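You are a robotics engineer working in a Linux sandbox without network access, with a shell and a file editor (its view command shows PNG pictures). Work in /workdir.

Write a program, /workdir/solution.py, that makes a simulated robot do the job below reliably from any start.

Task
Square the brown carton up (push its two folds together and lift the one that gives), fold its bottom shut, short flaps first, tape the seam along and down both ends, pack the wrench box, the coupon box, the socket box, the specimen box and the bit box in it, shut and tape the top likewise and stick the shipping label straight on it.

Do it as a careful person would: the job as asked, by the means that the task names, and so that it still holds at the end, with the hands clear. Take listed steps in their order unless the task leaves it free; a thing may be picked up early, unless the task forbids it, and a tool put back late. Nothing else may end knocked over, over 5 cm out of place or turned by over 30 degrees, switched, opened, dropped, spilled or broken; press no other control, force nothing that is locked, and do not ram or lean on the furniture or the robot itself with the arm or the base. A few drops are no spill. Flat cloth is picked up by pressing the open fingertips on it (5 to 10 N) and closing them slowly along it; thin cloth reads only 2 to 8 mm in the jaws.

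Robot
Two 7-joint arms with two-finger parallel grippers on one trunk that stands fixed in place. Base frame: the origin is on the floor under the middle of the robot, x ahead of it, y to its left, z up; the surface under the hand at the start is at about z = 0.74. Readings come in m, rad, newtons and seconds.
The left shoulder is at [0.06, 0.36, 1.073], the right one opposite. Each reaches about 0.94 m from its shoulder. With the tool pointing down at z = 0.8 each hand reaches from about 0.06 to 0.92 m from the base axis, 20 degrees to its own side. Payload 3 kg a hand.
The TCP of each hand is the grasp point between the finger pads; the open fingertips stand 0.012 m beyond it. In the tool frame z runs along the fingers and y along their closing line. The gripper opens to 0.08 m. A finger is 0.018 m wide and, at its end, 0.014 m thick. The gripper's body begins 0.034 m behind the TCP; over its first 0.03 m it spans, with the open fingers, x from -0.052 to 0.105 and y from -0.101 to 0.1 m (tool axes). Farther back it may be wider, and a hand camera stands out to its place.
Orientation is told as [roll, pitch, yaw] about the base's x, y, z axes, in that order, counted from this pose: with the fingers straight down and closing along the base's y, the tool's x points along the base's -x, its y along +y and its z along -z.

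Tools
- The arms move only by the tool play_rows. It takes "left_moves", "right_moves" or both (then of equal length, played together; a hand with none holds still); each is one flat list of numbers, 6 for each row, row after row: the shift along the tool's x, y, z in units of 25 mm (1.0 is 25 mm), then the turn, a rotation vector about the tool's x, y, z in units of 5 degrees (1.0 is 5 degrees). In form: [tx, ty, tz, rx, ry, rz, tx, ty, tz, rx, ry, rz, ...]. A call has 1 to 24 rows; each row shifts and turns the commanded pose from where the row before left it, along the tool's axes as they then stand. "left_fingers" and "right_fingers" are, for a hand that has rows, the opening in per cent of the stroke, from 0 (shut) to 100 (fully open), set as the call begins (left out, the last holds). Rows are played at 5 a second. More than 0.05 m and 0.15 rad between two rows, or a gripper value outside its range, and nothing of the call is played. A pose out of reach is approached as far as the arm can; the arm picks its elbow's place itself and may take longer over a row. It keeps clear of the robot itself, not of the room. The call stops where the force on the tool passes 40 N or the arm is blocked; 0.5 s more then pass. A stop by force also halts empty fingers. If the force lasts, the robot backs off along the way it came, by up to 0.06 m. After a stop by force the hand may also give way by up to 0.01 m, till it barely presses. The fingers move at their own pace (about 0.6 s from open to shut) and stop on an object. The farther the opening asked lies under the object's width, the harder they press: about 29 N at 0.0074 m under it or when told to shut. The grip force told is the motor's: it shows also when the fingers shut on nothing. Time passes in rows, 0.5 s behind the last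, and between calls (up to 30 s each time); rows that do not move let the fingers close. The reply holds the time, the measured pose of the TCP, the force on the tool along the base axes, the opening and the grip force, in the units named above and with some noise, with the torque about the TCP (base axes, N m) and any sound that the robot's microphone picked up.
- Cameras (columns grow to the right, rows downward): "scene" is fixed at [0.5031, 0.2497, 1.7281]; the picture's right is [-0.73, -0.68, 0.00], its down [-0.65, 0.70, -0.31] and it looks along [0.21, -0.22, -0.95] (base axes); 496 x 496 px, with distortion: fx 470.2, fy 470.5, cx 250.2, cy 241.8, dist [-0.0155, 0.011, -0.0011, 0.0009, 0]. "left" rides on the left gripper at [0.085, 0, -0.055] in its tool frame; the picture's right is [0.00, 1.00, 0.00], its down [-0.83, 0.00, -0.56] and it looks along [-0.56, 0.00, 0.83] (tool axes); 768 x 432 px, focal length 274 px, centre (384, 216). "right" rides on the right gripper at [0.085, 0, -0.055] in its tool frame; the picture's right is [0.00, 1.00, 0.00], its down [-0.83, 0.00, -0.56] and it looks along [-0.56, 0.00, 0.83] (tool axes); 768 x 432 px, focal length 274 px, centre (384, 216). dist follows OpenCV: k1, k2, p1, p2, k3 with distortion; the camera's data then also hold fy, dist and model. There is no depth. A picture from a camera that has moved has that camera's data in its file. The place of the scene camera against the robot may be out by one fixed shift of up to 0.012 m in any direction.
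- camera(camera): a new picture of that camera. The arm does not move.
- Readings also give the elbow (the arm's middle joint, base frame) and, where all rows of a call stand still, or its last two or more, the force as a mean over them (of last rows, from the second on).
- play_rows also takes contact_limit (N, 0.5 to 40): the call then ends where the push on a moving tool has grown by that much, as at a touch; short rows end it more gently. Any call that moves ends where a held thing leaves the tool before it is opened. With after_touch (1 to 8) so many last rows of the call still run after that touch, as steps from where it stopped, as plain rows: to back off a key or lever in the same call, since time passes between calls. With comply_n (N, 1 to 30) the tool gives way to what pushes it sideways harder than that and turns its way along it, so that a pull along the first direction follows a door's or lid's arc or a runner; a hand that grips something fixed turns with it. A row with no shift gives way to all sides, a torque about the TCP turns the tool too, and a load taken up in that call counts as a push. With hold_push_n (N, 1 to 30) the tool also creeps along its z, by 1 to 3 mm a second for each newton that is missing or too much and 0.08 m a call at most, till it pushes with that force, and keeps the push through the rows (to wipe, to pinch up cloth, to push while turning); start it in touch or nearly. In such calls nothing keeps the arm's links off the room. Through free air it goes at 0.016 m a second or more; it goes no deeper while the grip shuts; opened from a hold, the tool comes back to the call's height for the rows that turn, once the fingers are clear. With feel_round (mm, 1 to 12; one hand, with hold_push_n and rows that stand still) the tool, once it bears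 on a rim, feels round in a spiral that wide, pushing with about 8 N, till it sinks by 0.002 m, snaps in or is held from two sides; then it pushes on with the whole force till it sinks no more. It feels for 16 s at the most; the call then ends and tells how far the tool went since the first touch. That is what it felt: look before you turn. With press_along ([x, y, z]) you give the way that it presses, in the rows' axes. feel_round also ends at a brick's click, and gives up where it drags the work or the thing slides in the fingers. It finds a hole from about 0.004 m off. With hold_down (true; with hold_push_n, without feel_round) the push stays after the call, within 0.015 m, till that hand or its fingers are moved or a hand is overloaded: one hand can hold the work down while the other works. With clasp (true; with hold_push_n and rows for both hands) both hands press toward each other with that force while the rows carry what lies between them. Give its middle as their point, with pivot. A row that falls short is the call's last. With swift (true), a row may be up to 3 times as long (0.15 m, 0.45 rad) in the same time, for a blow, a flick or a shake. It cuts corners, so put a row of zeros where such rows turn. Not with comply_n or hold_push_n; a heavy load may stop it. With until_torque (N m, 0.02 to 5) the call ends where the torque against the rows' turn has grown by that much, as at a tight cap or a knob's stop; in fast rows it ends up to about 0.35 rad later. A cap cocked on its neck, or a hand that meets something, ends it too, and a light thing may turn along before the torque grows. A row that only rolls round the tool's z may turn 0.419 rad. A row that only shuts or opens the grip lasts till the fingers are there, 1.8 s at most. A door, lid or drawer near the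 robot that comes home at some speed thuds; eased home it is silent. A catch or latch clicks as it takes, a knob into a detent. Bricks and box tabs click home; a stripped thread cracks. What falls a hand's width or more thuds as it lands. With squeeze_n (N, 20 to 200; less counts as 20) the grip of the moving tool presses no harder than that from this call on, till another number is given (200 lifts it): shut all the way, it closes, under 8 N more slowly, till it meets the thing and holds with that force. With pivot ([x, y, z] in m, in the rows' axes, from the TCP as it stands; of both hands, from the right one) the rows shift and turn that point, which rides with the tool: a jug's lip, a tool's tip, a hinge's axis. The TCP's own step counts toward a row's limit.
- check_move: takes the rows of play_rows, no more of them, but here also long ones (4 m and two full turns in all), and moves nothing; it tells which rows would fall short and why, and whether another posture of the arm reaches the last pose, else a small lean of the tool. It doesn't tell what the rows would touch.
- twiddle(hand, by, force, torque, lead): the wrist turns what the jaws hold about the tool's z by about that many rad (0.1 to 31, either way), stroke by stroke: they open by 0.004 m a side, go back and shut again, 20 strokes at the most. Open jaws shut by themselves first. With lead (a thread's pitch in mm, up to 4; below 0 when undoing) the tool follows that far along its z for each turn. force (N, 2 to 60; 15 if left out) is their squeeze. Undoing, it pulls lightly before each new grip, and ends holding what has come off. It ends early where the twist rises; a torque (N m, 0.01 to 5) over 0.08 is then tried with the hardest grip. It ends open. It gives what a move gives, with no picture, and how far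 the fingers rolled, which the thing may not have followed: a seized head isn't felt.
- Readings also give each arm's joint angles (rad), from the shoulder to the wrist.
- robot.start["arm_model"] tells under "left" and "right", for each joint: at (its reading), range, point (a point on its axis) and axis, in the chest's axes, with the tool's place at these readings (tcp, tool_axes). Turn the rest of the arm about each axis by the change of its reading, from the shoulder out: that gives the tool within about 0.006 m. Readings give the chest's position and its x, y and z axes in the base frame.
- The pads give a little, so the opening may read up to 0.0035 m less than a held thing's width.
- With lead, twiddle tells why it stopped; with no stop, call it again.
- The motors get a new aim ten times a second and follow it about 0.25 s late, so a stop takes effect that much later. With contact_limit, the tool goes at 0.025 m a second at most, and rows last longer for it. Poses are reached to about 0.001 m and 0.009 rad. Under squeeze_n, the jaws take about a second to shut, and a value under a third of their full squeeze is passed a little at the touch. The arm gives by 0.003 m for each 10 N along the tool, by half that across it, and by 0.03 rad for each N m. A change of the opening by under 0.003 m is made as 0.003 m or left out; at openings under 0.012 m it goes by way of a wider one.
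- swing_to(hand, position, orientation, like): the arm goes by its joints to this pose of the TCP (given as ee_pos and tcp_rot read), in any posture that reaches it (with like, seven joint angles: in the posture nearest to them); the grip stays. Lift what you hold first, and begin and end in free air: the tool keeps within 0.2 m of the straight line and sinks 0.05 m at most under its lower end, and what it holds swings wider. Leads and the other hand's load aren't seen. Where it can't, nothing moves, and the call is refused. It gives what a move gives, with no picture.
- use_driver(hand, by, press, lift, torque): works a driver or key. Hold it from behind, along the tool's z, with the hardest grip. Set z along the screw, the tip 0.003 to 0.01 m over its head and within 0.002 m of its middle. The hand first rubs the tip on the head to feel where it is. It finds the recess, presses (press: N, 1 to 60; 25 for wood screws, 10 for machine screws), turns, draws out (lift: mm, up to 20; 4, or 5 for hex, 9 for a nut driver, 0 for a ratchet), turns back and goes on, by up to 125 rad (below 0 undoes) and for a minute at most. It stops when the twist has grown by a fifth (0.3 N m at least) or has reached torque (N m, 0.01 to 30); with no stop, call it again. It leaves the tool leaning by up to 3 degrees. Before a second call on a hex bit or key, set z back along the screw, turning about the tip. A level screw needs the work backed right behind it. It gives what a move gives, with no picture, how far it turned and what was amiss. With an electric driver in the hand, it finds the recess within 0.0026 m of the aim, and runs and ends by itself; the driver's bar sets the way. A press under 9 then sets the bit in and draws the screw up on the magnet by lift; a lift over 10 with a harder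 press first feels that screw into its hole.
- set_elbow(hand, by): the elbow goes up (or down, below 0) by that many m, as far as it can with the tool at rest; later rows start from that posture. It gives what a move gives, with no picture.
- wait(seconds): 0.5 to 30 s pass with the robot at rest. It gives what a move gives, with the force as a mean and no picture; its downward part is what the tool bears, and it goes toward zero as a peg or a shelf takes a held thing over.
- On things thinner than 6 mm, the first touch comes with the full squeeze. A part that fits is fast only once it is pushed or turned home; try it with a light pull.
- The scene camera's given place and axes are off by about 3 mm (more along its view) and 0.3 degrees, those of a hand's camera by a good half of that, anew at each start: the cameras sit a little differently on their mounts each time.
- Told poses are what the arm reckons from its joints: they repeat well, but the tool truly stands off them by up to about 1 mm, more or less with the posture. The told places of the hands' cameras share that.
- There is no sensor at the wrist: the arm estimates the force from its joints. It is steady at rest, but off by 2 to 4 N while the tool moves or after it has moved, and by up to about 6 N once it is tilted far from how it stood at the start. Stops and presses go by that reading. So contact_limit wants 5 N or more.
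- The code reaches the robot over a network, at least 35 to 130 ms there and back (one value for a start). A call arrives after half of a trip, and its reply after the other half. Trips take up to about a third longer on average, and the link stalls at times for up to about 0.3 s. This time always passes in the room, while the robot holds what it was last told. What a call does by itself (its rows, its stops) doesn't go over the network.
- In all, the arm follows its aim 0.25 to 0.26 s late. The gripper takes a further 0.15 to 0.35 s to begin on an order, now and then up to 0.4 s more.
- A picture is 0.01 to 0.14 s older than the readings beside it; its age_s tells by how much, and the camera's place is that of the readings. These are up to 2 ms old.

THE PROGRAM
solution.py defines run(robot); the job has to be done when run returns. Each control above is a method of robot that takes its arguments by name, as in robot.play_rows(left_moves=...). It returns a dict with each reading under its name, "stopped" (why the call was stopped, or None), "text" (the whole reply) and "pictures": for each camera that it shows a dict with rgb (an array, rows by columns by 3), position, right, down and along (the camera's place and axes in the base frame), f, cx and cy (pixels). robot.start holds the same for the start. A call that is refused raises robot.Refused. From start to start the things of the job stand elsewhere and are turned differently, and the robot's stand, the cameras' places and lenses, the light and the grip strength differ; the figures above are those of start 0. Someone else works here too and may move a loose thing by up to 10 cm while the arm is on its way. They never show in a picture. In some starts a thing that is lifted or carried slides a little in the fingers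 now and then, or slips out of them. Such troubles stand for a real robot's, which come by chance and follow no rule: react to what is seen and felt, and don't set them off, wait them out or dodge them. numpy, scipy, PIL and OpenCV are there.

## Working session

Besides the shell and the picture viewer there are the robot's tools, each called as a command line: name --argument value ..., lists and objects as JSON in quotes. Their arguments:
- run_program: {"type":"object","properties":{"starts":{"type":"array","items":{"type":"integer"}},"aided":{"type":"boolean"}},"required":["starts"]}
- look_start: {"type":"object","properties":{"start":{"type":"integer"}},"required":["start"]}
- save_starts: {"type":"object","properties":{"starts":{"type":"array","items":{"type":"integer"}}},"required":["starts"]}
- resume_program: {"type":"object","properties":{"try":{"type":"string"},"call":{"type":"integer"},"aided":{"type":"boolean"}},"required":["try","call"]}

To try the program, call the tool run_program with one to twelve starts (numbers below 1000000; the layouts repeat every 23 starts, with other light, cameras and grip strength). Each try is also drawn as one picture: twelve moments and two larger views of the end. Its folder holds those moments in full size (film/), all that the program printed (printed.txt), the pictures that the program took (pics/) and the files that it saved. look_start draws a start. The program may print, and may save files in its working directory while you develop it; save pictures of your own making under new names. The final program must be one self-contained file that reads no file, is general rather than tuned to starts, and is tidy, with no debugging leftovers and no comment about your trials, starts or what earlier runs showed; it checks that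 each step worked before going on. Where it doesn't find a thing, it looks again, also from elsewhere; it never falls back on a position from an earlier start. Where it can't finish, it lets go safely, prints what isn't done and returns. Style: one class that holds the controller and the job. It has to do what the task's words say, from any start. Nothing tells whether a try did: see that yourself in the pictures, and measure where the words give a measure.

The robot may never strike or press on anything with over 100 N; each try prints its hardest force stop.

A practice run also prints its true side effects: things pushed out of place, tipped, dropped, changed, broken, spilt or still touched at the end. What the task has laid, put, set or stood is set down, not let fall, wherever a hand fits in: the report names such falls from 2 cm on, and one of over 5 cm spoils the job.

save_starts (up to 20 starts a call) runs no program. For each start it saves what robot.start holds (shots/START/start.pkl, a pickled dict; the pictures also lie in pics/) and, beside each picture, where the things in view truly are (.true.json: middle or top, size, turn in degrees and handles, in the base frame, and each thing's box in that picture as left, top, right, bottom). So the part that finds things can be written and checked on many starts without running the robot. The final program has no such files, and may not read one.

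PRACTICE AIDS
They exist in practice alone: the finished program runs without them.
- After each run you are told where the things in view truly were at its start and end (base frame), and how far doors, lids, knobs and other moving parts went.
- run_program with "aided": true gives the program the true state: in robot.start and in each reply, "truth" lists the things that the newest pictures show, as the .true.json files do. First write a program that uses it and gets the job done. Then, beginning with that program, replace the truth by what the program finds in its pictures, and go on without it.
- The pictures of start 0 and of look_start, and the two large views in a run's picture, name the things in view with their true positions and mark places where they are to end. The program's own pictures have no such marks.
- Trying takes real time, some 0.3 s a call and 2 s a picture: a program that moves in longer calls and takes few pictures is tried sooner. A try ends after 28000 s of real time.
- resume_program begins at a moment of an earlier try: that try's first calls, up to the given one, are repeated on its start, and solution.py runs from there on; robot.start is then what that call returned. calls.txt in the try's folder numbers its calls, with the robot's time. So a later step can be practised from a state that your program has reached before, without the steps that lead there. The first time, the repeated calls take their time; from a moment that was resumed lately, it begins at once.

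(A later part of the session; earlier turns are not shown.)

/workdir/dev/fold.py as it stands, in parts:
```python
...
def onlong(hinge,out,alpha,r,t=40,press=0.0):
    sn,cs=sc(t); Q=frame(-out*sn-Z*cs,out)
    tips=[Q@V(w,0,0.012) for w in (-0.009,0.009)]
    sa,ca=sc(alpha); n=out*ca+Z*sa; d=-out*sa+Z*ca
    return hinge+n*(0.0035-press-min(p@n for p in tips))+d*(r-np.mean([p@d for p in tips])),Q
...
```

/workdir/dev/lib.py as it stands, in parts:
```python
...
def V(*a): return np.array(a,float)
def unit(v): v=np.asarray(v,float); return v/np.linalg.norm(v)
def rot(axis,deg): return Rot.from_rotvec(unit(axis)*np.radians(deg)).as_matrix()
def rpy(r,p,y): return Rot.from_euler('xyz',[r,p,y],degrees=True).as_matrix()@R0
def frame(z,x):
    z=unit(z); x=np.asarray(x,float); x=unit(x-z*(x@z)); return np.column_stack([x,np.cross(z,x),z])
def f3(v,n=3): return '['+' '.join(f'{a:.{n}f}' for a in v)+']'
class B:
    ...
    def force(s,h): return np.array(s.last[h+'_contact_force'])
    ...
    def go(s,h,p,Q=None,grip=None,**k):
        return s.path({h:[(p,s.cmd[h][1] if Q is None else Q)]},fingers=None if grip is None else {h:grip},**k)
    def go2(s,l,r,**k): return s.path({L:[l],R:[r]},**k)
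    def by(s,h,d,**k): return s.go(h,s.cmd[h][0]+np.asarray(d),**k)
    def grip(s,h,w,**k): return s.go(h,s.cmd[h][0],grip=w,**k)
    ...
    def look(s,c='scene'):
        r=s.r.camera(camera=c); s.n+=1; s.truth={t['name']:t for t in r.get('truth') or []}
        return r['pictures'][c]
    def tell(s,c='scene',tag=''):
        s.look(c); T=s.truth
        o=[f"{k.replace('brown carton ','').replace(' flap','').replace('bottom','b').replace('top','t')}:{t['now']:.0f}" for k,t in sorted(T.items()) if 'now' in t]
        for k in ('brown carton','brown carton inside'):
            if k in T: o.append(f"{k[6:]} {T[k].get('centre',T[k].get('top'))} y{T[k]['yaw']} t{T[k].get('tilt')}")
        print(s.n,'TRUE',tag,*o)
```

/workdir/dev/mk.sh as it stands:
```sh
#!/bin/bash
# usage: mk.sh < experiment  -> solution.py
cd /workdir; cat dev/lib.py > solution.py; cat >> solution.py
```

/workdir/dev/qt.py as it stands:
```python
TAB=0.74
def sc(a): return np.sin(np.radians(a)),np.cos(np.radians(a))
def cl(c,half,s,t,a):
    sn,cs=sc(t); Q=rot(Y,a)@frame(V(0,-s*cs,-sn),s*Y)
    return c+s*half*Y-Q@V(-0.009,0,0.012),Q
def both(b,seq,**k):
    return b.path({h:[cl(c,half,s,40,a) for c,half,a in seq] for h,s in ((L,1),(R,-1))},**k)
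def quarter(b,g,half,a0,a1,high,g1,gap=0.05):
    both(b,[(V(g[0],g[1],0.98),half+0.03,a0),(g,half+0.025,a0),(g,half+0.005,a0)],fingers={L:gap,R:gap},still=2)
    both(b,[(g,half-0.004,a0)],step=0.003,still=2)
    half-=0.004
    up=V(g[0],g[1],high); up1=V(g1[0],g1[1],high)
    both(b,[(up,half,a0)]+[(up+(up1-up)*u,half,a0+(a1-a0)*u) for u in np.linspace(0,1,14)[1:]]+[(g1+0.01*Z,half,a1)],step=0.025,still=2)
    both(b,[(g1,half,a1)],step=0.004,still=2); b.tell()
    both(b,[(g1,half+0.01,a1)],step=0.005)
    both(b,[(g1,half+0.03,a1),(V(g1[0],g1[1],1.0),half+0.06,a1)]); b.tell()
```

View /workdir/tmp/m.png

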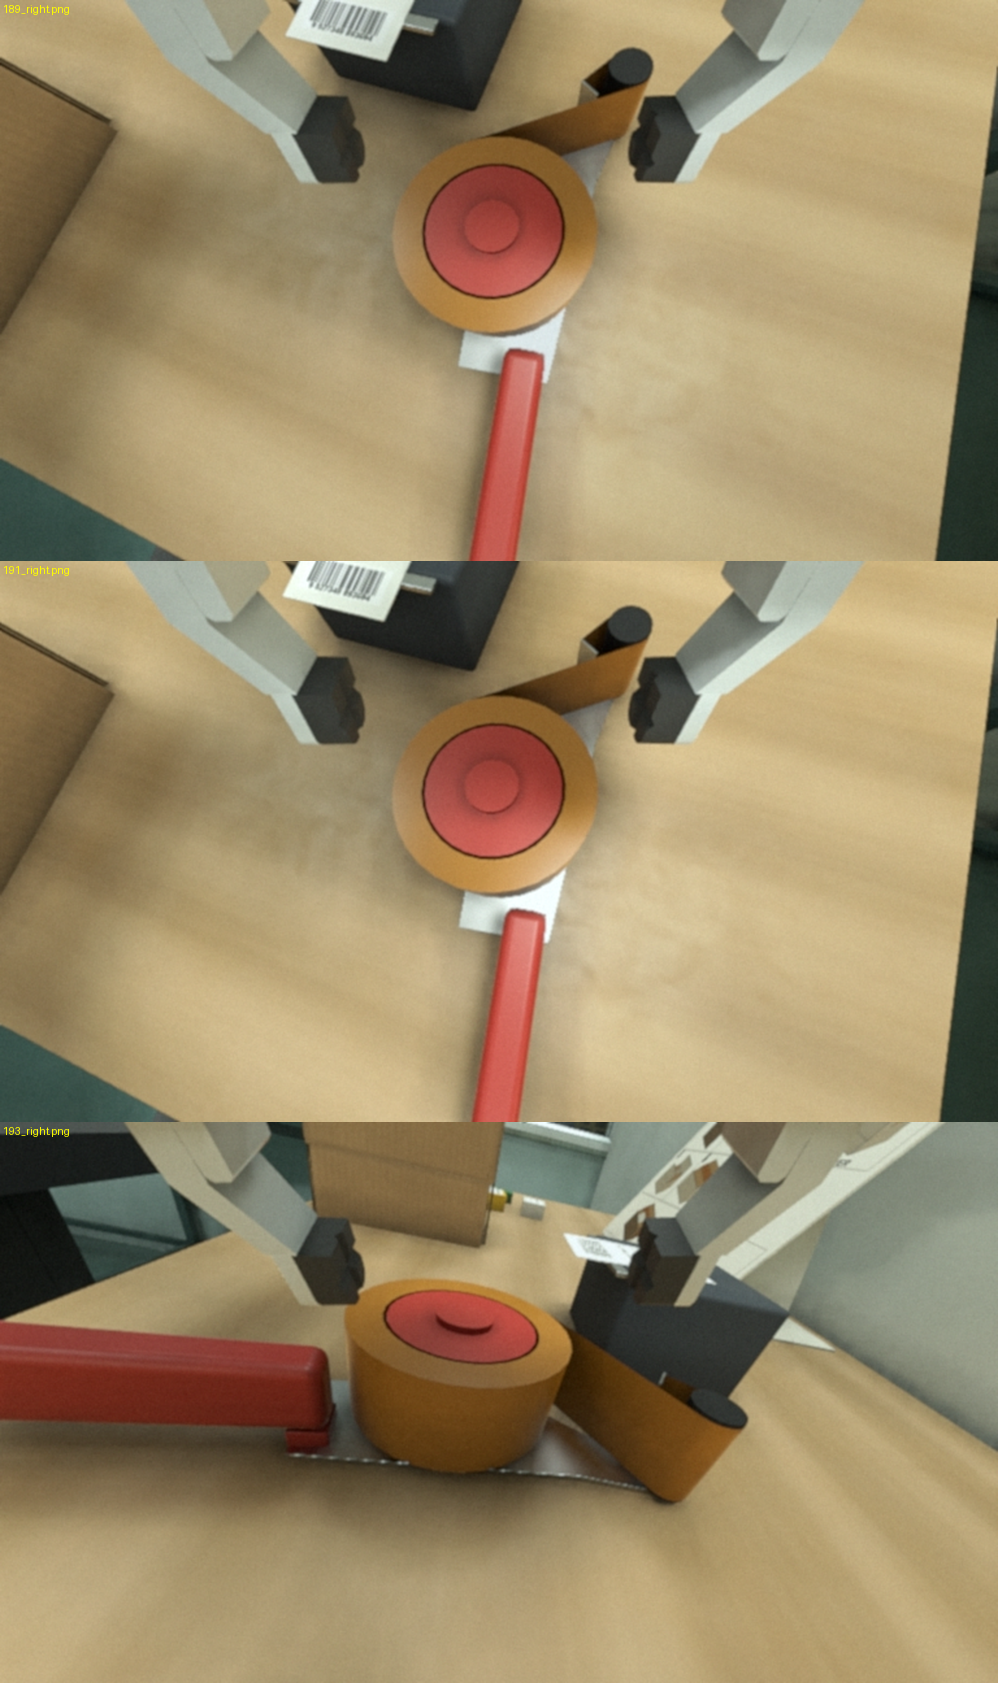

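```bash
cd /workdir && cat > dev/gun.py <<'EOF'
GRIP=V(-0.182,0.0316,0.0); PITCH=0
def ingun(G,P):
    """tool pose for gun axes G (u,v,w) and roller centre P"""
    return P+G@GRIP, G@rot(Y,-PITCH)@frame(-Z,-X)
def work(x,y,z,psi):
    s,c=sc(psi); u=-V(s,0,c); return ingun(np.column_stack([u,np.cross(-Y,u),-Y]),V(x,y,z))
def tq(b,h): return f3(b.last[h+'_wrist_torque'],2)
EOF
(cat dev/qt.py dev/fold.py dev/gun.py; cat <<'EOF'
def run(robot):
    b=B(robot)
    p,Q=ingun(rot(Z,10),V(0.891,-0.4995,0.769))
    b.go2((V(0.6,0.25,1.05),rpy(0,0,0)),(p+0.2*Z,Q))
    b.go(R,p+0.08*Z,grip=0.06,still=2); b.look(R); b.go(R,p,step=0.02,still=2); print(tq(b,R))
    b.grip(R,0,still=3); b.look(R); print(tq(b,R),b.last['right_grasp_force'])
    b.by(R,0.02*Z,step=0.01,still=3); print(tq(b,R)); b.look(R)
    b.by(R,0.2*Z,still=3); print(tq(b,R)); b.tell(R); print(b.truth.get('red tape gun'))
    b.go(R,*work(0.72,-0.3,0.95,0),still=3); print(tq(b,R),b.last['right_joint angles']); b.look(R); b.look(); print(b.truth.get('red tape gun'))
EOF
) | dev/mk.sh
```

```text
(no output)
```

resume_program --try "020_start9" --call 138 --aided true

```text
start 9: the program ran to its end; ended at 347 s after 13 calls; force stops 0; side effects: sp gun is still touched; picture: runs/022_start9/film.png
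truly, at the start (base frame, m): brown carton middle [0.72, -0.01, 0.742], turned -90.0 degrees; wrench box middle [0.755, 0.295, 0.751], turned 1.0 degrees; brown carton inside top [0.678, -0.01, 0.818], turned -90.0 degrees; coupon box middle [0.71, 0.195, 0.752], turned -92.0 degrees; socket box middle [0.625, 0.195, 0.756], turned -87.0 degrees; specimen box middle [0.79, 0.195, 0.755], turned -86.0 degrees; bit box middle [0.87, 0.195, 0.754], turned -93.0 degrees; shipping label middle [0.893, -0.345, 0.815], turned -90.0 degrees; brown carton back bottom flap middle [0.634, -0.16, 0.751], turned to 0.0 degrees (shut 90.0, open 0.0); brown carton back wall middle [0.72, -0.16, 0.751], turned to 178.0 degrees (shut 90.0, open 0.0); brown carton left bottom flap middle [0.638, 0.02, 0.748], turned to 0.0 degrees (shut 90.0, open 0.0); brown carton front bottom flap middle [0.634, -0.01, 0.742], turned to 0.0 degrees (shut 90.0, open 0.0); brown carton left wall middle [0.72, 0.02, 0.748], turned to 2.0 degrees (shut 90.0, open 0.0); brown carton back top flap middle [0.806, -0.16, 0.751], turned to 0.0 degrees (shut 90.0, open 0.0)
truly, at the end (base frame, m): brown carton middle [0.677, 0.027, 0.864], turned -178.0 degrees; wrench box middle [0.755, 0.295, 0.751], turned 1.0 degrees; coupon box middle [0.71, 0.195, 0.752], turned -92.0 degrees; socket box middle [0.625, 0.195, 0.756], turned -87.0 degrees; specimen box middle [0.79, 0.195, 0.755], turned -86.0 degrees; bit box middle [0.87, 0.195, 0.754], turned -93.0 degrees; shipping label middle [0.893, -0.345, 0.815], turned -90.0 degrees; red tape gun middle [0.77, -0.3, 1.089], turned -83.0 degrees; brown carton front bottom flap middle [0.678, -0.004, 0.935], turned to 52.5 degrees (shut 90.0, open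 0.0); brown carton back bottom flap middle [0.675, -0.097, 0.935], turned to 53.0 degrees (shut 90.0, open 0.0); brown carton back wall middle [0.676, -0.127, 0.864], turned to 92.6 degrees (shut 90.0, open 0.0); brown carton right bottom flap middle [0.608, -0.055, 0.906], turned to 93.3 degrees (shut 90.0, open 0.0); brown carton left bottom flap middle [0.746, -0.046, 0.903], turned to 97.4 degrees (shut 90.0, open 0.0); brown carton right wall middle [0.57, -0.055, 0.864], turned to 87.4 degrees (shut 90.0, open 0.0); brown carton front top flap middle [0.677, 0.026, 0.778], turned to 0.9 degrees (shut 90.0, open 0.0); brown carton left wall middle [0.783, -0.046, 0.864], turned to 87.4 degrees (shut 90.0, open 0.0)
truly, parts that move: brown carton back bottom flap turns from 90 (shut) to 0 (open) degrees: 0 at the start, 0 to 53 on the way, 53 at the end; brown carton back wall turns from 90 (shut) to 0 (open) degrees: 178 at the start, 92.6 to 178 on the way, 92.6 at the end; brown carton left bottom flap turns from 90 (shut) to 0 (open) degrees: 0 at the start, 0 to 97.4 on the way, 97.4 at the end; brown carton front bottom flap turns from 90 (shut) to 0 (open) degrees: 0 at the start, 0 to 52.5 on the way, 52.5 at the end; brown carton left wall turns from 90 (shut) to 0 (open) degrees: 2 at the start, 2 to 87.4 on the way, 87.4 at the end; brown carton back top flap turns from 90 (shut) to 0 (open) degrees: 0 at the start, 0 to 0.4 on the way, 0.4 at the end; brown carton right bottom flap turns from 90 (shut) to 0 (open) degrees: 93.3 at the start, 93.3 to 93.3 on the way, 93.3 at the end; brown carton right wall turns from 90 (shut) to 0 (open) degrees: 87.4 at the start, 87.4 to 87.4 on the way, 87.4 at the end
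1  l e[-0.0 0.2 0.0] 0.1d F[1.0 0.5 0.5] g79.6 r e[1.1 -0.0 1.0] 0.4d F[1.2 2.4 1.8] g79.9
2  r e[0.4 -0.7 0.9] 0.4d F[0.6 -0.4 1.4] g60.1
4  r e[-0.2 -0.7 1.0] 0.4d F[1.2 -0.4 0.9] g60.1
[-0.04 0.05 0.11]
5  r e[-0.3 -0.6 1.1] 0.4d F[1.2 -0.8 0.8] g22.0
[-0.04 0.19 0.01] 37.5
7  r e[0.0 -1.1 0.9] 0.4d F[0.8 -0.7 -0.9] g22.0
[-0.06 0.31 -0.09]
9  r e[0.1 -0.7 1.0] 0.2d F[2.3 -0.9 -3.5] g22.0
[-0.08 0.38 0.09]
10 TRUE  back b:53 back t:0 back wall:93 front b:52 left b:97 left wall:87 right b:93 carton [0.677, 0.027, 0.864] y-178.0 t90
{'name': 'red tape gun', 'centre': [0.744, -0.476, 0.989], 'size': [0.307, 0.125, 0.058], 'yaw': 10.0, 'tilt': 0, 'foot_top_z': [0.959, 1.019], 'handles': [[0.655, -0.509, 0.989]]}
11  r e[0.8 -0.1 -0.4] 0.3d F[1.1 3.1 -3.3] g22.0
[0.21 -0.08 -0.15] [-0.342, 0.644, 0.15, 1.414, 1.386, 1.73, 1.084]
{'name': 'red tape gun', 'centre': [0.77, -0.3, 1.089], 'size': [0.307, 0.125, 0.058], 'yaw': -83.0, 'tilt': 90, 'foot_top_z': [0.936, 1.243], 'handles': [[0.752, -0.299, 1.183]]}
```

```bash
cd /workdir && python3 dev/sheet.py last 2 0.8
```

```text
/workdir/runs/022_start9 6 (1228, 1086)
```

View /workdir/tmp/m.png

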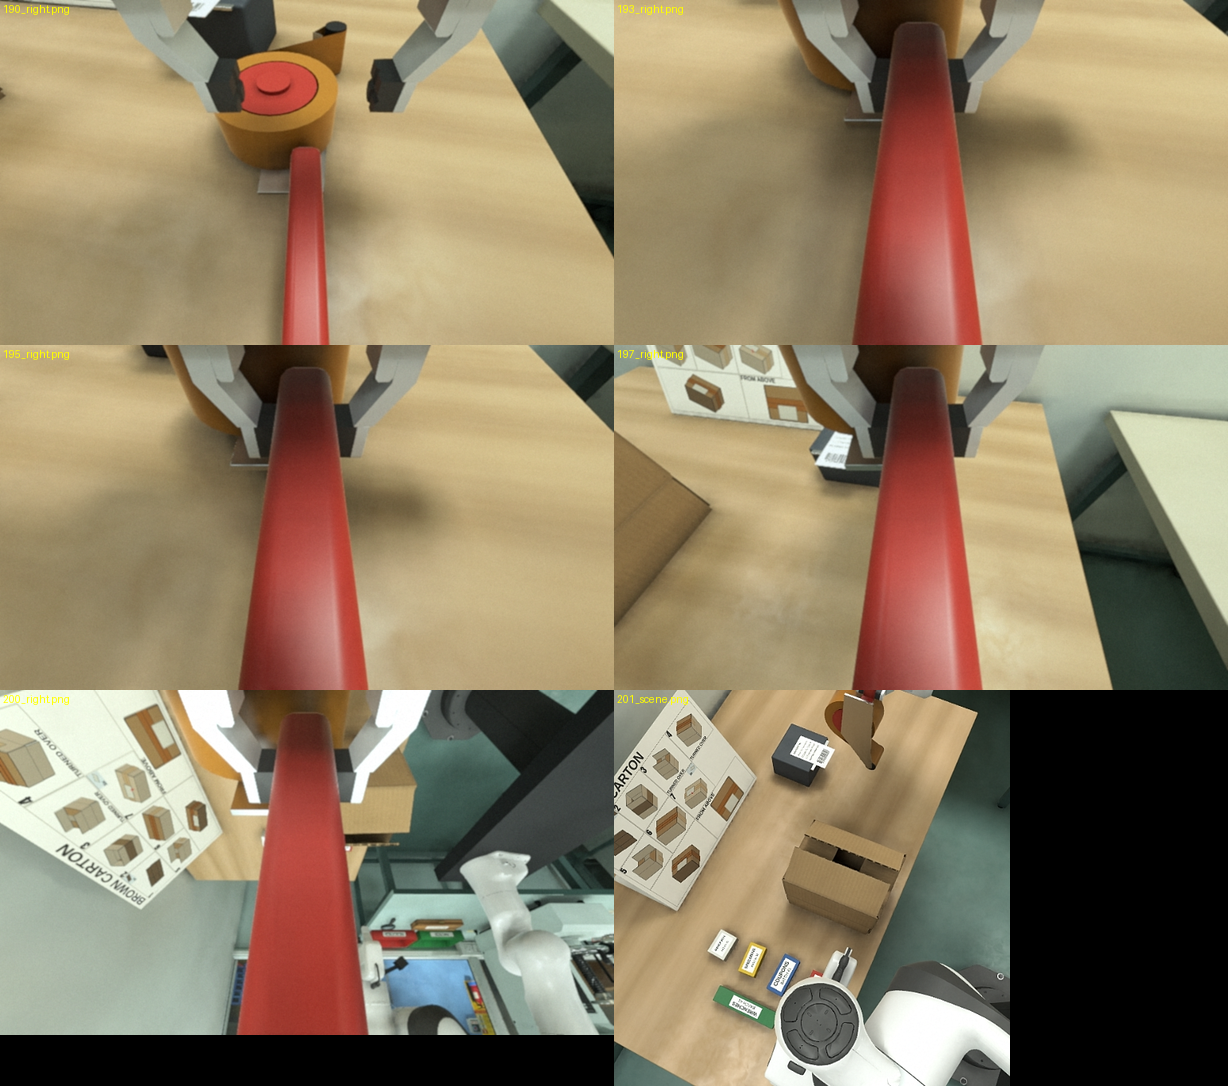

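```bash
cd /workdir && tail -3 runs/022_start9/calls.txt; (cat dev/qt.py dev/fold.py dev/gun.py; cat <<'EOF'
def run(robot):
    b=B(robot)
    cx,cy,top=0.676,-0.05,0.9155; xf=cx+0.1085; r=0.012
    def ys(x): return cy+(x-cx)*0.033
    QL=rpy(0,-15,0); pl=V(0.615,ys(0.615),top+0.014)
    b.go2((pl+0.09*Z,QL),work(xf+r+0.02,ys(xf),0.96,0),fingers={L:0.05})
    b.go2((pl-0.003*Z,QL),work(xf+r+0.02,ys(xf),top-0.06,0),step=0.015,still=3); b.tell(L); print(tq(b,R))
    def mv(x,z,psi,**k):
        b.go(R,*work(x,ys(x),z,psi),step=0.005,turn=3,still=3,**k); print('   ',tq(b,R),f3(b.force(L),1))
    for d in (0.004,0,-0.004,-0.008): mv(xf+r+d,top-0.06,0)
    b.tell()
    for z in (0.04,0.02,0.005): mv(xf+r-0.008,top-z,0)
    b.tell(); print(list(b.truth))
    for a in (30,60,90): mv(xf+(r-0.006+a/90*0.004)*sc(a)[1],top+(r-0.006+a/90*0.004)*sc(a)[0],0)
    b.tell(L)
    for x in (0.02,0.05): mv(xf-x,top+r-0.002,5)
    b.tell(L); b.tell(); print(list(b.truth))
EOF
) | dev/mk.sh
```

```text
149 347.0 s play_rows
150 347.1 s camera
151 347.1 s camera
```

resume_program --try "022_start9" --call 149 --aided true

```text
start 9: the program ran to its end; ended at 373 s after 20 calls; force stops 0; side effects: sp carton back bottom is still touched; sp carton front bottom is still touched; sp gun is still touched; picture: runs/023_start9/film.png
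truly, at the start (base frame, m): brown carton middle [0.72, -0.01, 0.742], turned -90.0 degrees; wrench box middle [0.755, 0.295, 0.751], turned 1.0 degrees; brown carton inside top [0.678, -0.01, 0.818], turned -90.0 degrees; coupon box middle [0.71, 0.195, 0.752], turned -92.0 degrees; socket box middle [0.625, 0.195, 0.756], turned -87.0 degrees; specimen box middle [0.79, 0.195, 0.755], turned -86.0 degrees; bit box middle [0.87, 0.195, 0.754], turned -93.0 degrees; shipping label middle [0.893, -0.345, 0.815], turned -90.0 degrees; brown carton back bottom flap middle [0.634, -0.16, 0.751], turned to 0.0 degrees (shut 90.0, open 0.0); brown carton back wall middle [0.72, -0.16, 0.751], turned to 178.0 degrees (shut 90.0, open 0.0); brown carton left bottom flap middle [0.638, 0.02, 0.748], turned to 0.0 degrees (shut 90.0, open 0.0); brown carton front bottom flap middle [0.634, -0.01, 0.742], turned to 0.0 degrees (shut 90.0, open 0.0); brown carton left wall middle [0.72, 0.02, 0.748], turned to 2.0 degrees (shut 90.0, open 0.0); brown carton back top flap middle [0.806, -0.16, 0.751], turned to 0.0 degrees (shut 90.0, open 0.0)
truly, at the end (base frame, m): brown carton middle [0.67, 0.026, 0.864], turned -178.0 degrees; wrench box middle [0.755, 0.295, 0.751], turned 1.0 degrees; brown carton inside top [0.673, -0.051, 0.906], turned -178.0 degrees; coupon box middle [0.71, 0.195, 0.752], turned -92.0 degrees; socket box middle [0.625, 0.195, 0.756], turned -87.0 degrees; specimen box middle [0.79, 0.195, 0.755], turned -86.0 degrees; bit box middle [0.87, 0.195, 0.754], turned -93.0 degrees; shipping label middle [0.893, -0.345, 0.815], turned -90.0 degrees; brown carton right bottom flap middle [0.604, -0.053, 0.906], turned to 93.3 degrees (shut 90.0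, open 0.0); red tape gun middle [0.796, -0.047, 1.062], turned -177.0 degrees; brown carton front bottom flap middle [0.672, -0.012, 0.912], turned to 89.9 degrees (shut 90.0, open 0.0); brown carton back bottom flap middle [0.673, -0.089, 0.912], turned to 89.8 degrees (shut 90.0, open 0.0); brown carton right wall middle [0.566, -0.055, 0.864], turned to 89.5 degrees (shut 90.0, open 0.0); brown carton back wall middle [0.675, -0.127, 0.864], turned to 90.5 degrees (shut 90.0, open 0.0); brown carton left bottom flap middle [0.741, -0.048, 0.903], turned to 97.3 degrees (shut 90.0, open 0.0); brown carton right top flap middle [0.566, -0.054, 0.781], turned to -0.0 degrees (shut 90.0, open 0.0)
truly, parts that move: brown carton back bottom flap turns from 90 (shut) to 0 (open) degrees: 0 at the start, 0 to 89.8 on the way, 89.8 at the end; brown carton back wall turns from 90 (shut) to 0 (open) degrees: 178 at the start, 90.5 to 178 on the way, 90.5 at the end; brown carton left bottom flap turns from 90 (shut) to 0 (open) degrees: 0 at the start, 0 to 97.4 on the way, 97.3 at the end; brown carton front bottom flap turns from 90 (shut) to 0 (open) degrees: 0 at the start, 0 to 89.9 on the way, 89.9 at the end; brown carton left wall turns from 90 (shut) to 0 (open) degrees: 2 at the start, 2 to 2 on the way, 2 at the end; brown carton back top flap turns from 90 (shut) to 0 (open) degrees: 0 at the start, 0 to 0.7 on the way, 0.7 at the end; brown carton right bottom flap turns from 90 (shut) to 0 (open) degrees: 93.3 at the start, 93.3 to 93.3 on the way, 93.3 at the end; brown carton right wall turns from 90 (shut) to 0 (open) degrees: 87.4 at the start, 87.4 to 89.5 on the way, 89.5 at the end
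  [0.30 -0.90 -0.31] [-1.5 0.1 9.4]
7  r e[2.3 -1.3 0.1] 1.5d F[9.0 4.1 -2.4] g22.0
    [0.39 -1.14 -0.24] [-2.4 -0.2 9.1]
8 TRUE  back b:88 back wall:93 front b:88 left b:97 right b:93 right t:-0 right wall:87 carton [0.676, 0.026, 0.864] y-178.0 t90 carton inside [0.679, -0.05, 0.906] y-178.0 tNone
9  r e[2.5 -0.9 -0.3] 1.5d F[7.8 4.1 -4.9] g22.0 heard: rip
    [0.33 -1.07 -0.30] [-2.5 -0.1 8.9]
10  r e[2.2 -0.6 -0.4] 1.4d F[8.7 3.0 -4.8] g22.0 heard: rip
    [0.29 -1.14 -0.11] [-2.8 -0.1 9.1]
11  r e[2.1 -0.6 -0.1] 1.5d F[8.8 1.9 -3.1] g22.0 heard: rip
    [0.13 -1.12 -0.09] [-2.9 0.0 9.1]
12 TRUE  back b:88 back wall:93 front b:88 left b:97 right b:93 right t:-0 right wall:87 carton [0.676, 0.026, 0.864] y-178.0 t90 carton inside [0.679, -0.05, 0.906] y-178.0 tNone
['brown carton', 'wrench box', 'brown carton inside', 'coupon box', 'socket box', 'specimen box', 'bit box', 'shipping label', 'brown carton right bottom flap', 'red tape gun', 'brown carton back bottom flap', 'brown carton front bottom flap', 'brown carton right wall', 'brown carton back wall', 'brown carton left bottom flap', 'brown carton right top flap']
13  r e[1.8 -0.1 0.2] 0.4d F[4.5 2.1 -0.3] g22.0
    [0.16 -0.38 -0.13] [-2.0 -0.4 8.6]
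14  r e[1.7 -0.4 -0.0] 0.6d F[5.3 3.6 -1.9] g22.0
    [0.24 -0.62 -0.15] [-2.0 -0.4 8.1]
15  r e[1.6 -0.4 0.2] 0.3d F[3.3 3.7 -1.7] g22.0
    [0.37 -0.43 -0.29] [-1.5 -0.3 6.9]
16 TRUE  back b:89 back wall:92 front b:89 left b:97 right b:93 right t:-0 right wall:88 carton [0.673, 0.026, 0.864] y-178.0 t90 carton inside [0.676, -0.051, 0.906] y-178.0 tNone
17  r e[1.6 -0.0 1.9] 0.7d F[5.0 3.6 1.9] g22.0 heard: rip
    [0.51 0.06 0.18] [-1.1 -0.2 5.5]
18  r e[0.9 1.0 1.8] 0.7d F[3.6 4.3 6.1] g22.0 heard: rip
    [0.36 0.07 -0.07] [-1.0 -0.2 5.4]
19 TRUE  back b:90 back wall:90 front b:90 left b:97 right b:93 right t:-0 right wall:90 carton [0.67, 0.026, 0.864] y-178.0 t90 carton inside [0.673, -0.051, 0.906] y-178.0 tNone
20 TRUE  back b:90 back wall:90 front b:90 left b:97 right b:93 right t:-0 right wall:90 carton [0.67, 0.026, 0.864] y-178.0 t90 carton inside [0.673, -0.051, 0.906] y-178.0 tNone
['brown carton', 'wrench box', 'brown carton inside', 'coupon box', 'socket box', 'specimen box', 'bit box', 'shipping label', 'brown carton right bottom flap', 'red tape gun', 'brown carton front bottom flap', 'brown carton back bottom flap', 'brown carton right wall', 'brown carton back wall', 'brown carton left bottom flap', 'brown carton right top flap']
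```

```bash
cd /workdir && python3 dev/sheet.py last 2 0.9
```

```text
/workdir/runs/023_start9 6 (1137, 1338)
```

View /workdir/tmp/m.png

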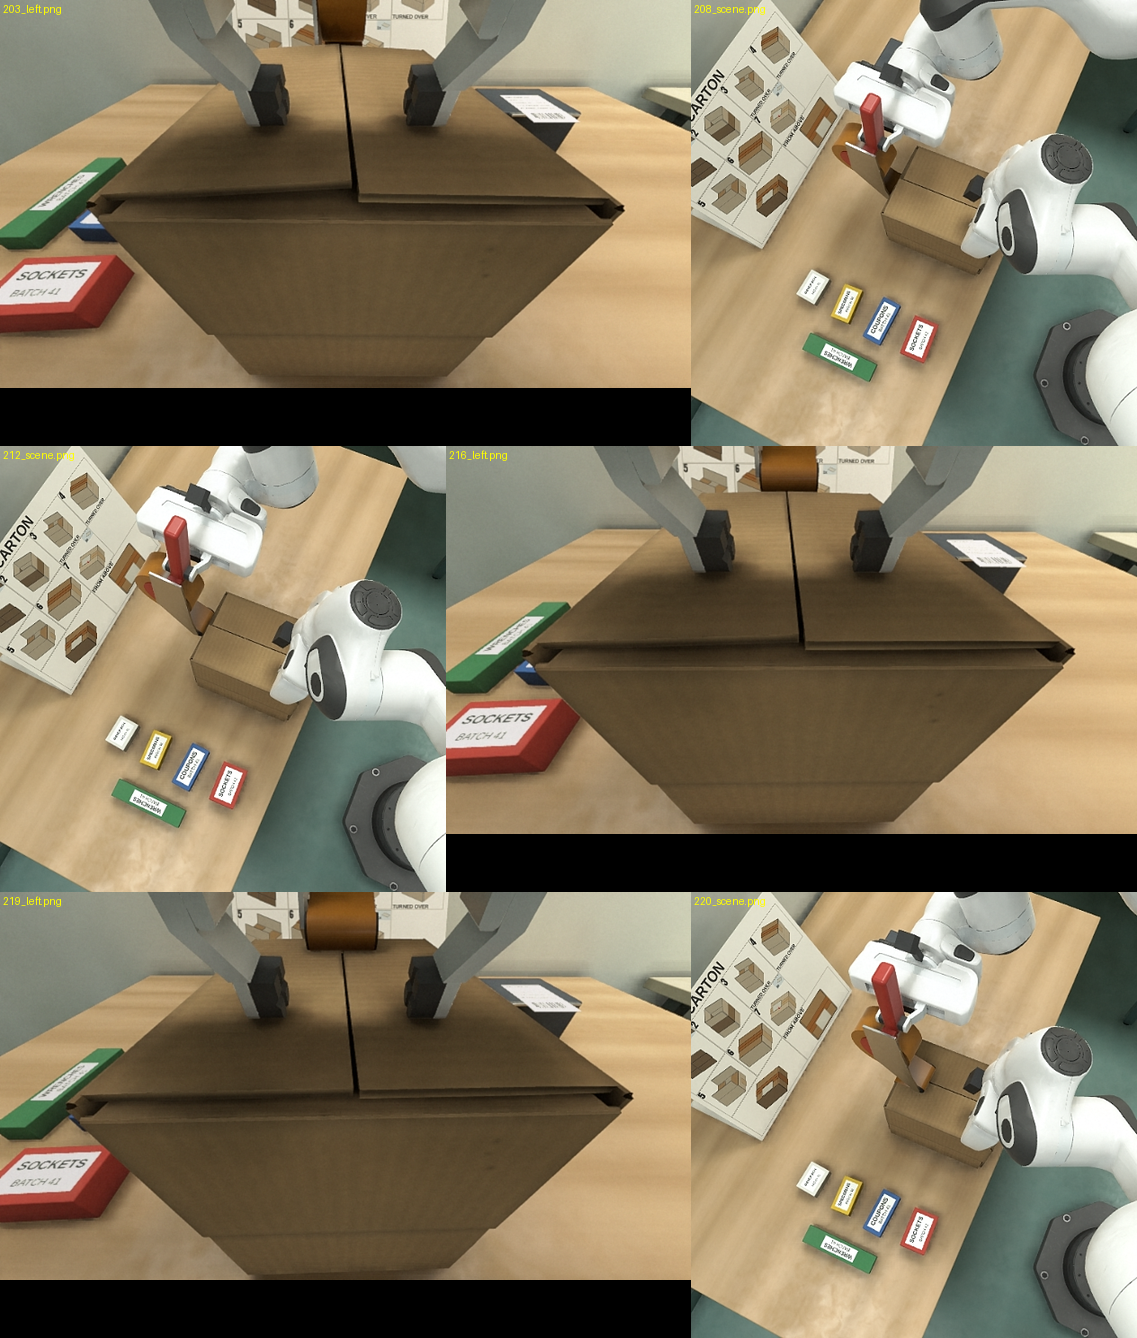

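```bash
cd /workdir && tail -3 runs/023_start9/calls.txt; head -12 runs/023_start9/printed.txt | cut -c1-160; (cat dev/qt.py dev/fold.py dev/gun.py; cat <<'EOF'
def run(robot):
    b=B(robot)
    cx,cy,top=0.673,-0.051,0.9155; xf=cx+0.1085; xn=cx-0.1085; r=0.012
    def ys(x): return cy+(x-cx)*0.033
    b.cmd[R]=work(0.7345,-0.05+0.0585*0.033,top+r-0.002,5)
    def mv(x,z,psi,**k):
        b.go(R,*work(x,ys(x),z,psi),step=0.005,turn=3,still=3,**k); print('   ',tq(b,R),f3(b.force(L),1))
    b.by(L,0.03*Z); b.tell()
    p,Q=onlong(V(cx,cy+0.075,0.912),Y,90,0.02,45,0.004)
    b.go(L,V(0.6,0.1,1.0)); b.go(L,p+V(0,0.05,0.05),Q,grip=0.08); b.go(L,p+0.01*Z); b.go(L,p,step=0.005,still=2)
    for x,psi in ((0.68,-5),(0.62,-20),(xn,-35)): mv(x,top+r-0.003,psi)
    b.tell()
    for a in (30,60,90): mv(xn-(r-0.003)*sc(a)[0],top+(r-0.003)*sc(a)[1],-35-a/6)
    for z in (0.03,0.07): mv(xn-r+0.004,top-z,-50)
    b.tell()
    for psi in (-42,-36,-30,-24,-18):
        s,c=sc(psi); mv(xn-max(r,0.0114*s+0.0244*c)+0.004,top-0.07,psi)
    b.tell()
EOF
) | dev/mk.sh
```

```text
167 372.9 s play_rows
168 373.0 s camera
169 373.1 s camera
1  l e[0.4 0.1 -0.3] 0.3d F[1.1 1.7 -1.3] g49.7 r e[1.7 -0.8 -0.5] 0.2d F[3.4 2.4 -4.9] g22.0
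2  l e[1.1 -0.2 3.9] 0.3d F[0.2 -0.7 9.1] g49.0 r e[1.0 -0.5 0.2] 0.3d F[1.7 3.4 -4.6] g22.0
3 TRUE  back b:87 back wall:93 front b:87 left b:97 right b:93 right t:-0 right wall:87 carton [0.677, 0.026, 0.864] y-178.0 t90 carton inside [0.68, -0.05, 0.9
[0.32 -0.06 -0.25]
4  r e[1.2 -0.4 0.0] 0.2d F[2.4 4.9 -2.8] g22.0
    [0.33 -0.14 -0.26] [0.2 -0.5 9.0]
5  r e[1.3 -0.7 -0.1] 0.5d F[2.6 2.1 -3.4] g22.0
    [0.38 -0.51 -0.52] [-0.1 -0.5 9.0]
6  r e[2.0 -0.7 -0.3] 1.1d F[6.5 3.1 -2.4] g22.0
    [0.30 -0.90 -0.31] [-1.5 0.1 9.4]
7  r e[2.3 -1.3 0.1] 1.5d F[9.0 4.1 -2.4] g22.0
    [0.39 -1.14 -0.24] [-2.4 -0.2 9.1]
```

resume_program --try "023_start9" --call 167 --aided true

```text
start 9: the program ran to its end; ended at 420 s after 23 calls; force stops 0; side effects: sp carton front bottom is still touched; sp gun is still touched; picture: runs/024_start9/film.png
truly, at the start (base frame, m): brown carton middle [0.72, -0.01, 0.742], turned -90.0 degrees; wrench box middle [0.755, 0.295, 0.751], turned 1.0 degrees; brown carton inside top [0.678, -0.01, 0.818], turned -90.0 degrees; coupon box middle [0.71, 0.195, 0.752], turned -92.0 degrees; socket box middle [0.625, 0.195, 0.756], turned -87.0 degrees; specimen box middle [0.79, 0.195, 0.755], turned -86.0 degrees; bit box middle [0.87, 0.195, 0.754], turned -93.0 degrees; shipping label middle [0.893, -0.345, 0.815], turned -90.0 degrees; brown carton back bottom flap middle [0.634, -0.16, 0.751], turned to 0.0 degrees (shut 90.0, open 0.0); brown carton back wall middle [0.72, -0.16, 0.751], turned to 178.0 degrees (shut 90.0, open 0.0); brown carton left bottom flap middle [0.638, 0.02, 0.748], turned to 0.0 degrees (shut 90.0, open 0.0); brown carton front bottom flap middle [0.634, -0.01, 0.742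], turned to 0.0 degrees (shut 90.0, open 0.0); brown carton left wall middle [0.72, 0.02, 0.748], turned to 2.0 degrees (shut 90.0, open 0.0); brown carton back top flap middle [0.806, -0.16, 0.751], turned to 0.0 degrees (shut 90.0, open 0.0)
truly, at the end (base frame, m): brown carton middle [0.688, 0.032, 0.864], turned -170.0 degrees; wrench box middle [0.755, 0.295, 0.751], turned 1.0 degrees; brown carton inside top [0.701, -0.044, 0.906], turned -170.0 degrees; coupon box middle [0.71, 0.195, 0.752], turned -92.0 degrees; socket box middle [0.625, 0.195, 0.756], turned -87.0 degrees; specimen box middle [0.79, 0.195, 0.755], turned -86.0 degrees; bit box middle [0.87, 0.195, 0.754], turned -93.0 degrees; shipping label middle [0.893, -0.345, 0.815], turned -90.0 degrees; brown carton front bottom flap middle [0.694, -0.006, 0.912], turned to 90.0 degrees (shut 90.0, open 0.0); red tape gun middle [0.549, -0.052, 0.997], turned 0.0 degrees; brown carton right bottom flap middle [0.633, -0.056, 0.906], turned to 93.0 degrees (shut 90.0, open 0.0); brown carton back bottom flap middle [0.706, -0.082, 0.912], turned to 89.8 degrees (shut 90.0, open 0.0); brown carton left bottom flap middle [0.768, -0.032, 0.903], turned to 97.2 degrees (shut 90.0, open 0.0); brown carton right wall middle [0.595, -0.062, 0.864], turned to 89.5 degrees (shut 90.0, open 0.0); brown carton left wall middle [0.806, -0.026, 0.864], turned to 89.5 degrees (shut 90.0, open 0.0); brown carton front top flap middle [0.688, 0.031, 0.778], turned to 0.7 degrees (shut 90.0, open 0.0)
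truly, parts that move: brown carton back bottom flap turns from 90 (shut) to 0 (open) degrees: 0 at the start, 0 to 89.9 on the way, 89.8 at the end; brown carton back wall turns from 90 (shut) to 0 (open) degrees: 178 at the start, 90.5 to 178 on the way, 90.5 at the end; brown carton left bottom flap turns from 90 (shut) to 0 (open) degrees: 0 at the start, 0 to 97.4 on the way, 97.2 at the end; brown carton front bottom flap turns from 90 (shut) to 0 (open) degrees: 0 at the start, 0 to 90 on the way, 90 at the end; brown carton left wall turns from 90 (shut) to 0 (open) degrees: 2 at the start, 2 to 89.5 on the way, 89.5 at the end; brown carton back top flap turns from 90 (shut) to 0 (open) degrees: 0 at the start, 0 to 0 on the way, 0 at the end; brown carton right bottom flap turns from 90 (shut) to 0 (open) degrees: 93.3 at the start, 93 to 93.3 on the way, 93 at the end; brown carton right wall turns from 90 (shut) to 0 (open) degrees: 87.4 at the start, 87.4 to 89.5 on the way, 89.5 at the end
1  l e[-0.2 0.8 -2.6] 0.1d F[-0.6 0.2 -0.5] g49.7
2 TRUE  back b:90 back wall:90 front b:90 left b:97 right b:93 right t:-0 right wall:90 carton [0.67, 0.026, 0.864] y-178.0 t90 carton inside [0.673, -0.051, 0.906] y-178.0 tNone
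3  l e[-0.9 1.0 -1.3] 0.3d F[0.3 -0.9 -0.7] g49.7
4  l e[-0.2 0.2 -1.4] 0.4d F[-0.8 1.7 -0.2] g79.6
5  l e[0.1 1.1 -1.5] 0.5d F[-0.7 2.7 -0.4] g79.6
6  l e[0.1 0.9 2.8] 0.6d F[-0.9 0.5 9.4] g79.6
7  r e[0.4 1.9 3.3] 0.5d F[3.3 3.9 7.9] g22.0 heard: rip, rip, rip
    [0.36 -0.16 -0.24] [-0.8 0.5 9.4]
8  r e[0.8 1.7 3.0] 0.7d F[3.5 2.1 5.6] g22.0 heard: rip, rip, rip
9  r e[0.8 1.7 3.0] 0.7d F[3.5 2.1 5.7] g22.0
    [0.53 -0.64 -0.09] [-0.8 0.6 9.3]
10  r e[0.1 1.7 0.3] 1.2d F[1.5 2.0 -1.9] g22.0 heard: rip, rip, rip
    [0.16 0.37 0.02] [-0.9 0.7 9.6]
11 TRUE  back b:90 front b:90 front t:1 left b:97 left wall:90 right b:93 right wall:90 carton [0.67, 0.026, 0.864] y-178.0 t90 carton inside [0.673, -0.051, 0.906] y-178.0 tNone
12  r e[-0.1 1.9 -0.1] 0.4d F[2.8 4.4 -2.0] g22.0
    [0.23 0.16 0.09] [-1.0 0.8 9.7]
13  r e[0.4 1.9 0.6] 0.4d F[3.2 3.7 -3.8] g22.0
    [0.30 0.08 -0.01] [-1.1 0.8 9.6]
14  r e[-0.5 2.0 0.1] 1.0d F[-0.9 2.6 -3.6] g22.0 heard: rip
    [0.31 0.34 0.06] [-0.7 0.6 9.5]
15  r e[-0.5 1.8 -0.1] 1.2d F[-0.7 4.1 -0.9] g22.0
    [-0.03 0.39 0.08] [0.1 0.6 9.3]
16  r e[-0.7 2.1 0.2] 1.2d F[1.1 3.8 -3.6] g22.0
    [0.25 0.51 0.18] [0.1 0.6 9.2]
17 TRUE  back b:90 front b:90 front t:1 left b:97 left wall:90 right b:93 right wall:90 carton [0.671, 0.026, 0.864] y-178.0 t90 carton inside [0.674, -0.051, 0.906] y-178.0 tNone
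18  r e[-2.0 2.2 1.2] 0.8d F[-5.9 1.2 -1.3] g22.0
    [0.20 0.54 -0.16] [3.3 0.9 7.9]
19  r e[-2.2 2.9 1.2] 1.0d F[-7.6 4.1 2.5] g22.0
    [0.10 0.49 -0.11] [4.7 0.6 7.4]
20  r e[-2.5 2.7 2.1] 0.9d F[-9.2 1.3 3.1] g22.0
    [0.37 0.50 -0.13] [5.5 0.4 7.2]
21  r e[-2.6 2.6 3.0] 1.1d F[-9.1 2.3 7.4] g22.0
    [0.20 0.58 -0.08] [5.2 1.3 7.8]
22  r e[-2.3 2.3 4.1] 0.9d F[-10.0 0.2 10.7] g22.0
    [0.10 0.59 -0.08] [4.5 1.4 8.0]
23 TRUE  back b:90 front b:90 front t:1 left b:97 left wall:90 right b:93 right wall:90 carton [0.688, 0.032, 0.864] y-170.0 t90 carton inside [0.701, -0.044, 0.906] y-170.0 tNone
```

```bash
cd /workdir && python3 dev/sheet.py last 2 1.0; head -14 runs/024_start9/printed.txt | cut -c1-170
```

```text
/workdir/runs/024_start9 4 (992, 992)
1  l e[-0.2 0.8 -2.6] 0.1d F[-0.6 0.2 -0.5] g49.7
2 TRUE  back b:90 back wall:90 front b:90 left b:97 right b:93 right t:-0 right wall:90 carton [0.67, 0.026, 0.864] y-178.0 t90 carton inside [0.673, -0.051, 0.906] y-178
3  l e[-0.9 1.0 -1.3] 0.3d F[0.3 -0.9 -0.7] g49.7
4  l e[-0.2 0.2 -1.4] 0.4d F[-0.8 1.7 -0.2] g79.6
5  l e[0.1 1.1 -1.5] 0.5d F[-0.7 2.7 -0.4] g79.6
6  l e[0.1 0.9 2.8] 0.6d F[-0.9 0.5 9.4] g79.6
7  r e[0.4 1.9 3.3] 0.5d F[3.3 3.9 7.9] g22.0 heard: rip, rip, rip
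    [0.36 -0.16 -0.24] [-0.8 0.5 9.4]
8  r e[0.8 1.7 3.0] 0.7d F[3.5 2.1 5.6] g22.0 heard: rip, rip, rip
9  r e[0.8 1.7 3.0] 0.7d F[3.5 2.1 5.7] g22.0
    [0.53 -0.64 -0.09] [-0.8 0.6 9.3]
10  r e[0.1 1.7 0.3] 1.2d F[1.5 2.0 -1.9] g22.0 heard: rip, rip, rip
    [0.16 0.37 0.02] [-0.9 0.7 9.6]
11 TRUE  back b:90 front b:90 front t:1 left b:97 left wall:90 right b:93 right wall:90 carton [0.67, 0.026, 0.864] y-178.0 t90 carton inside [0.673, -0.051, 0.906] y-178
```

View /workdir/tmp/m.png

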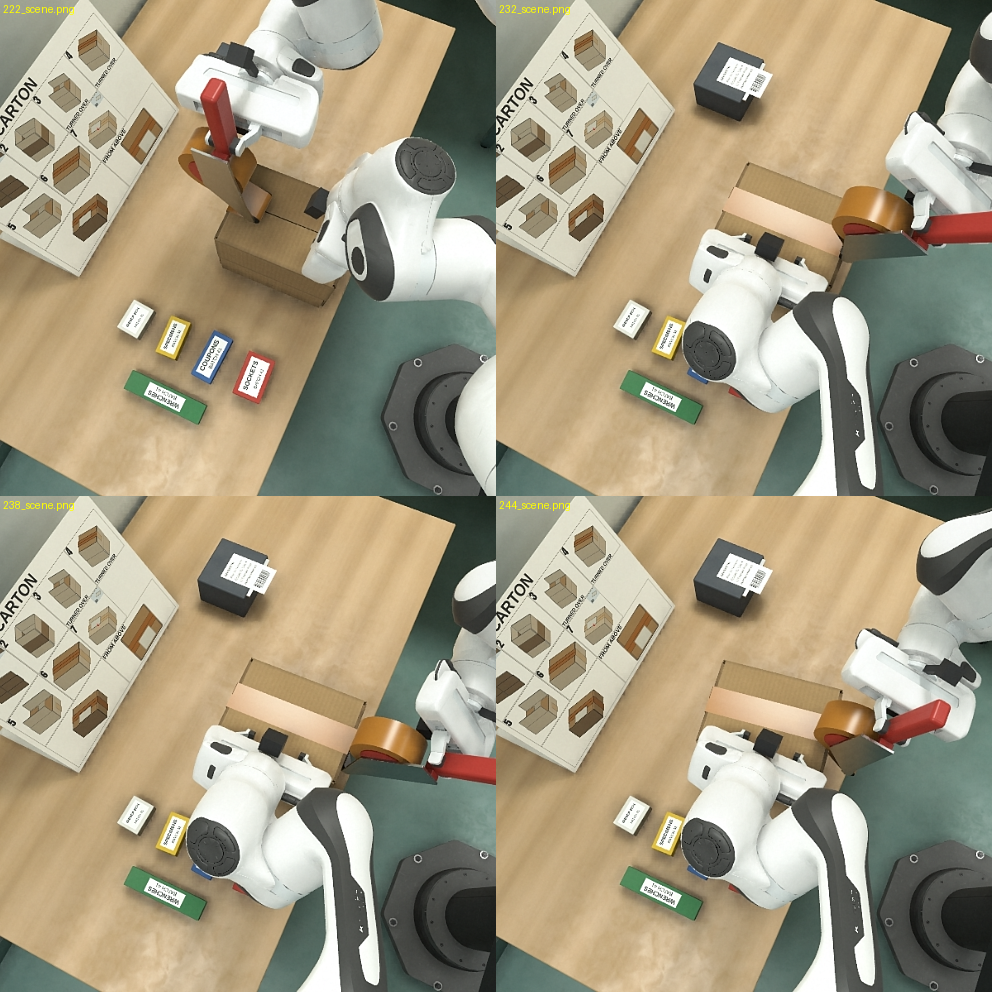

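```bash
cd /workdir && cat >> dev/gun.py <<'EOF'
def view(b,h,p,at,up):
    p=V(*p); a=unit(V(*at)-p); x=unit(np.asarray(up)-a*(a@up)); Q=frame(a*0.83+x*0.56,x*0.83-a*0.56)
    b.go(h,p-Q@V(0.085,0,-0.055),Q,still=2); return b.look(h)
EOF
(cat dev/qt.py dev/fold.py dev/gun.py; cat <<'EOF'
def run(robot):
    b=B(robot)
    b.by(L,V(0,0.05,0.05))
    view(b,L,(0.47,0.10,0.93),(0.55,-0.05,0.87),-X)
    b.by(R,V(-0.03,0,0),step=0.01); b.look(L)
    b.by(R,V(-0.03,-0.2,0.05)); b.look(L)
    view(b,L,(0.44,0.0,0.95),(0.565,-0.05,0.88),-X)
    b.go(L,V(0.62,0.05,1.05),frame(-Z,Y)); b.go(L,V(0.77,0.05,1.0),frame(-Z,X)); b.look(L)
EOF
) | dev/mk.sh
```

```text
(no output)
```

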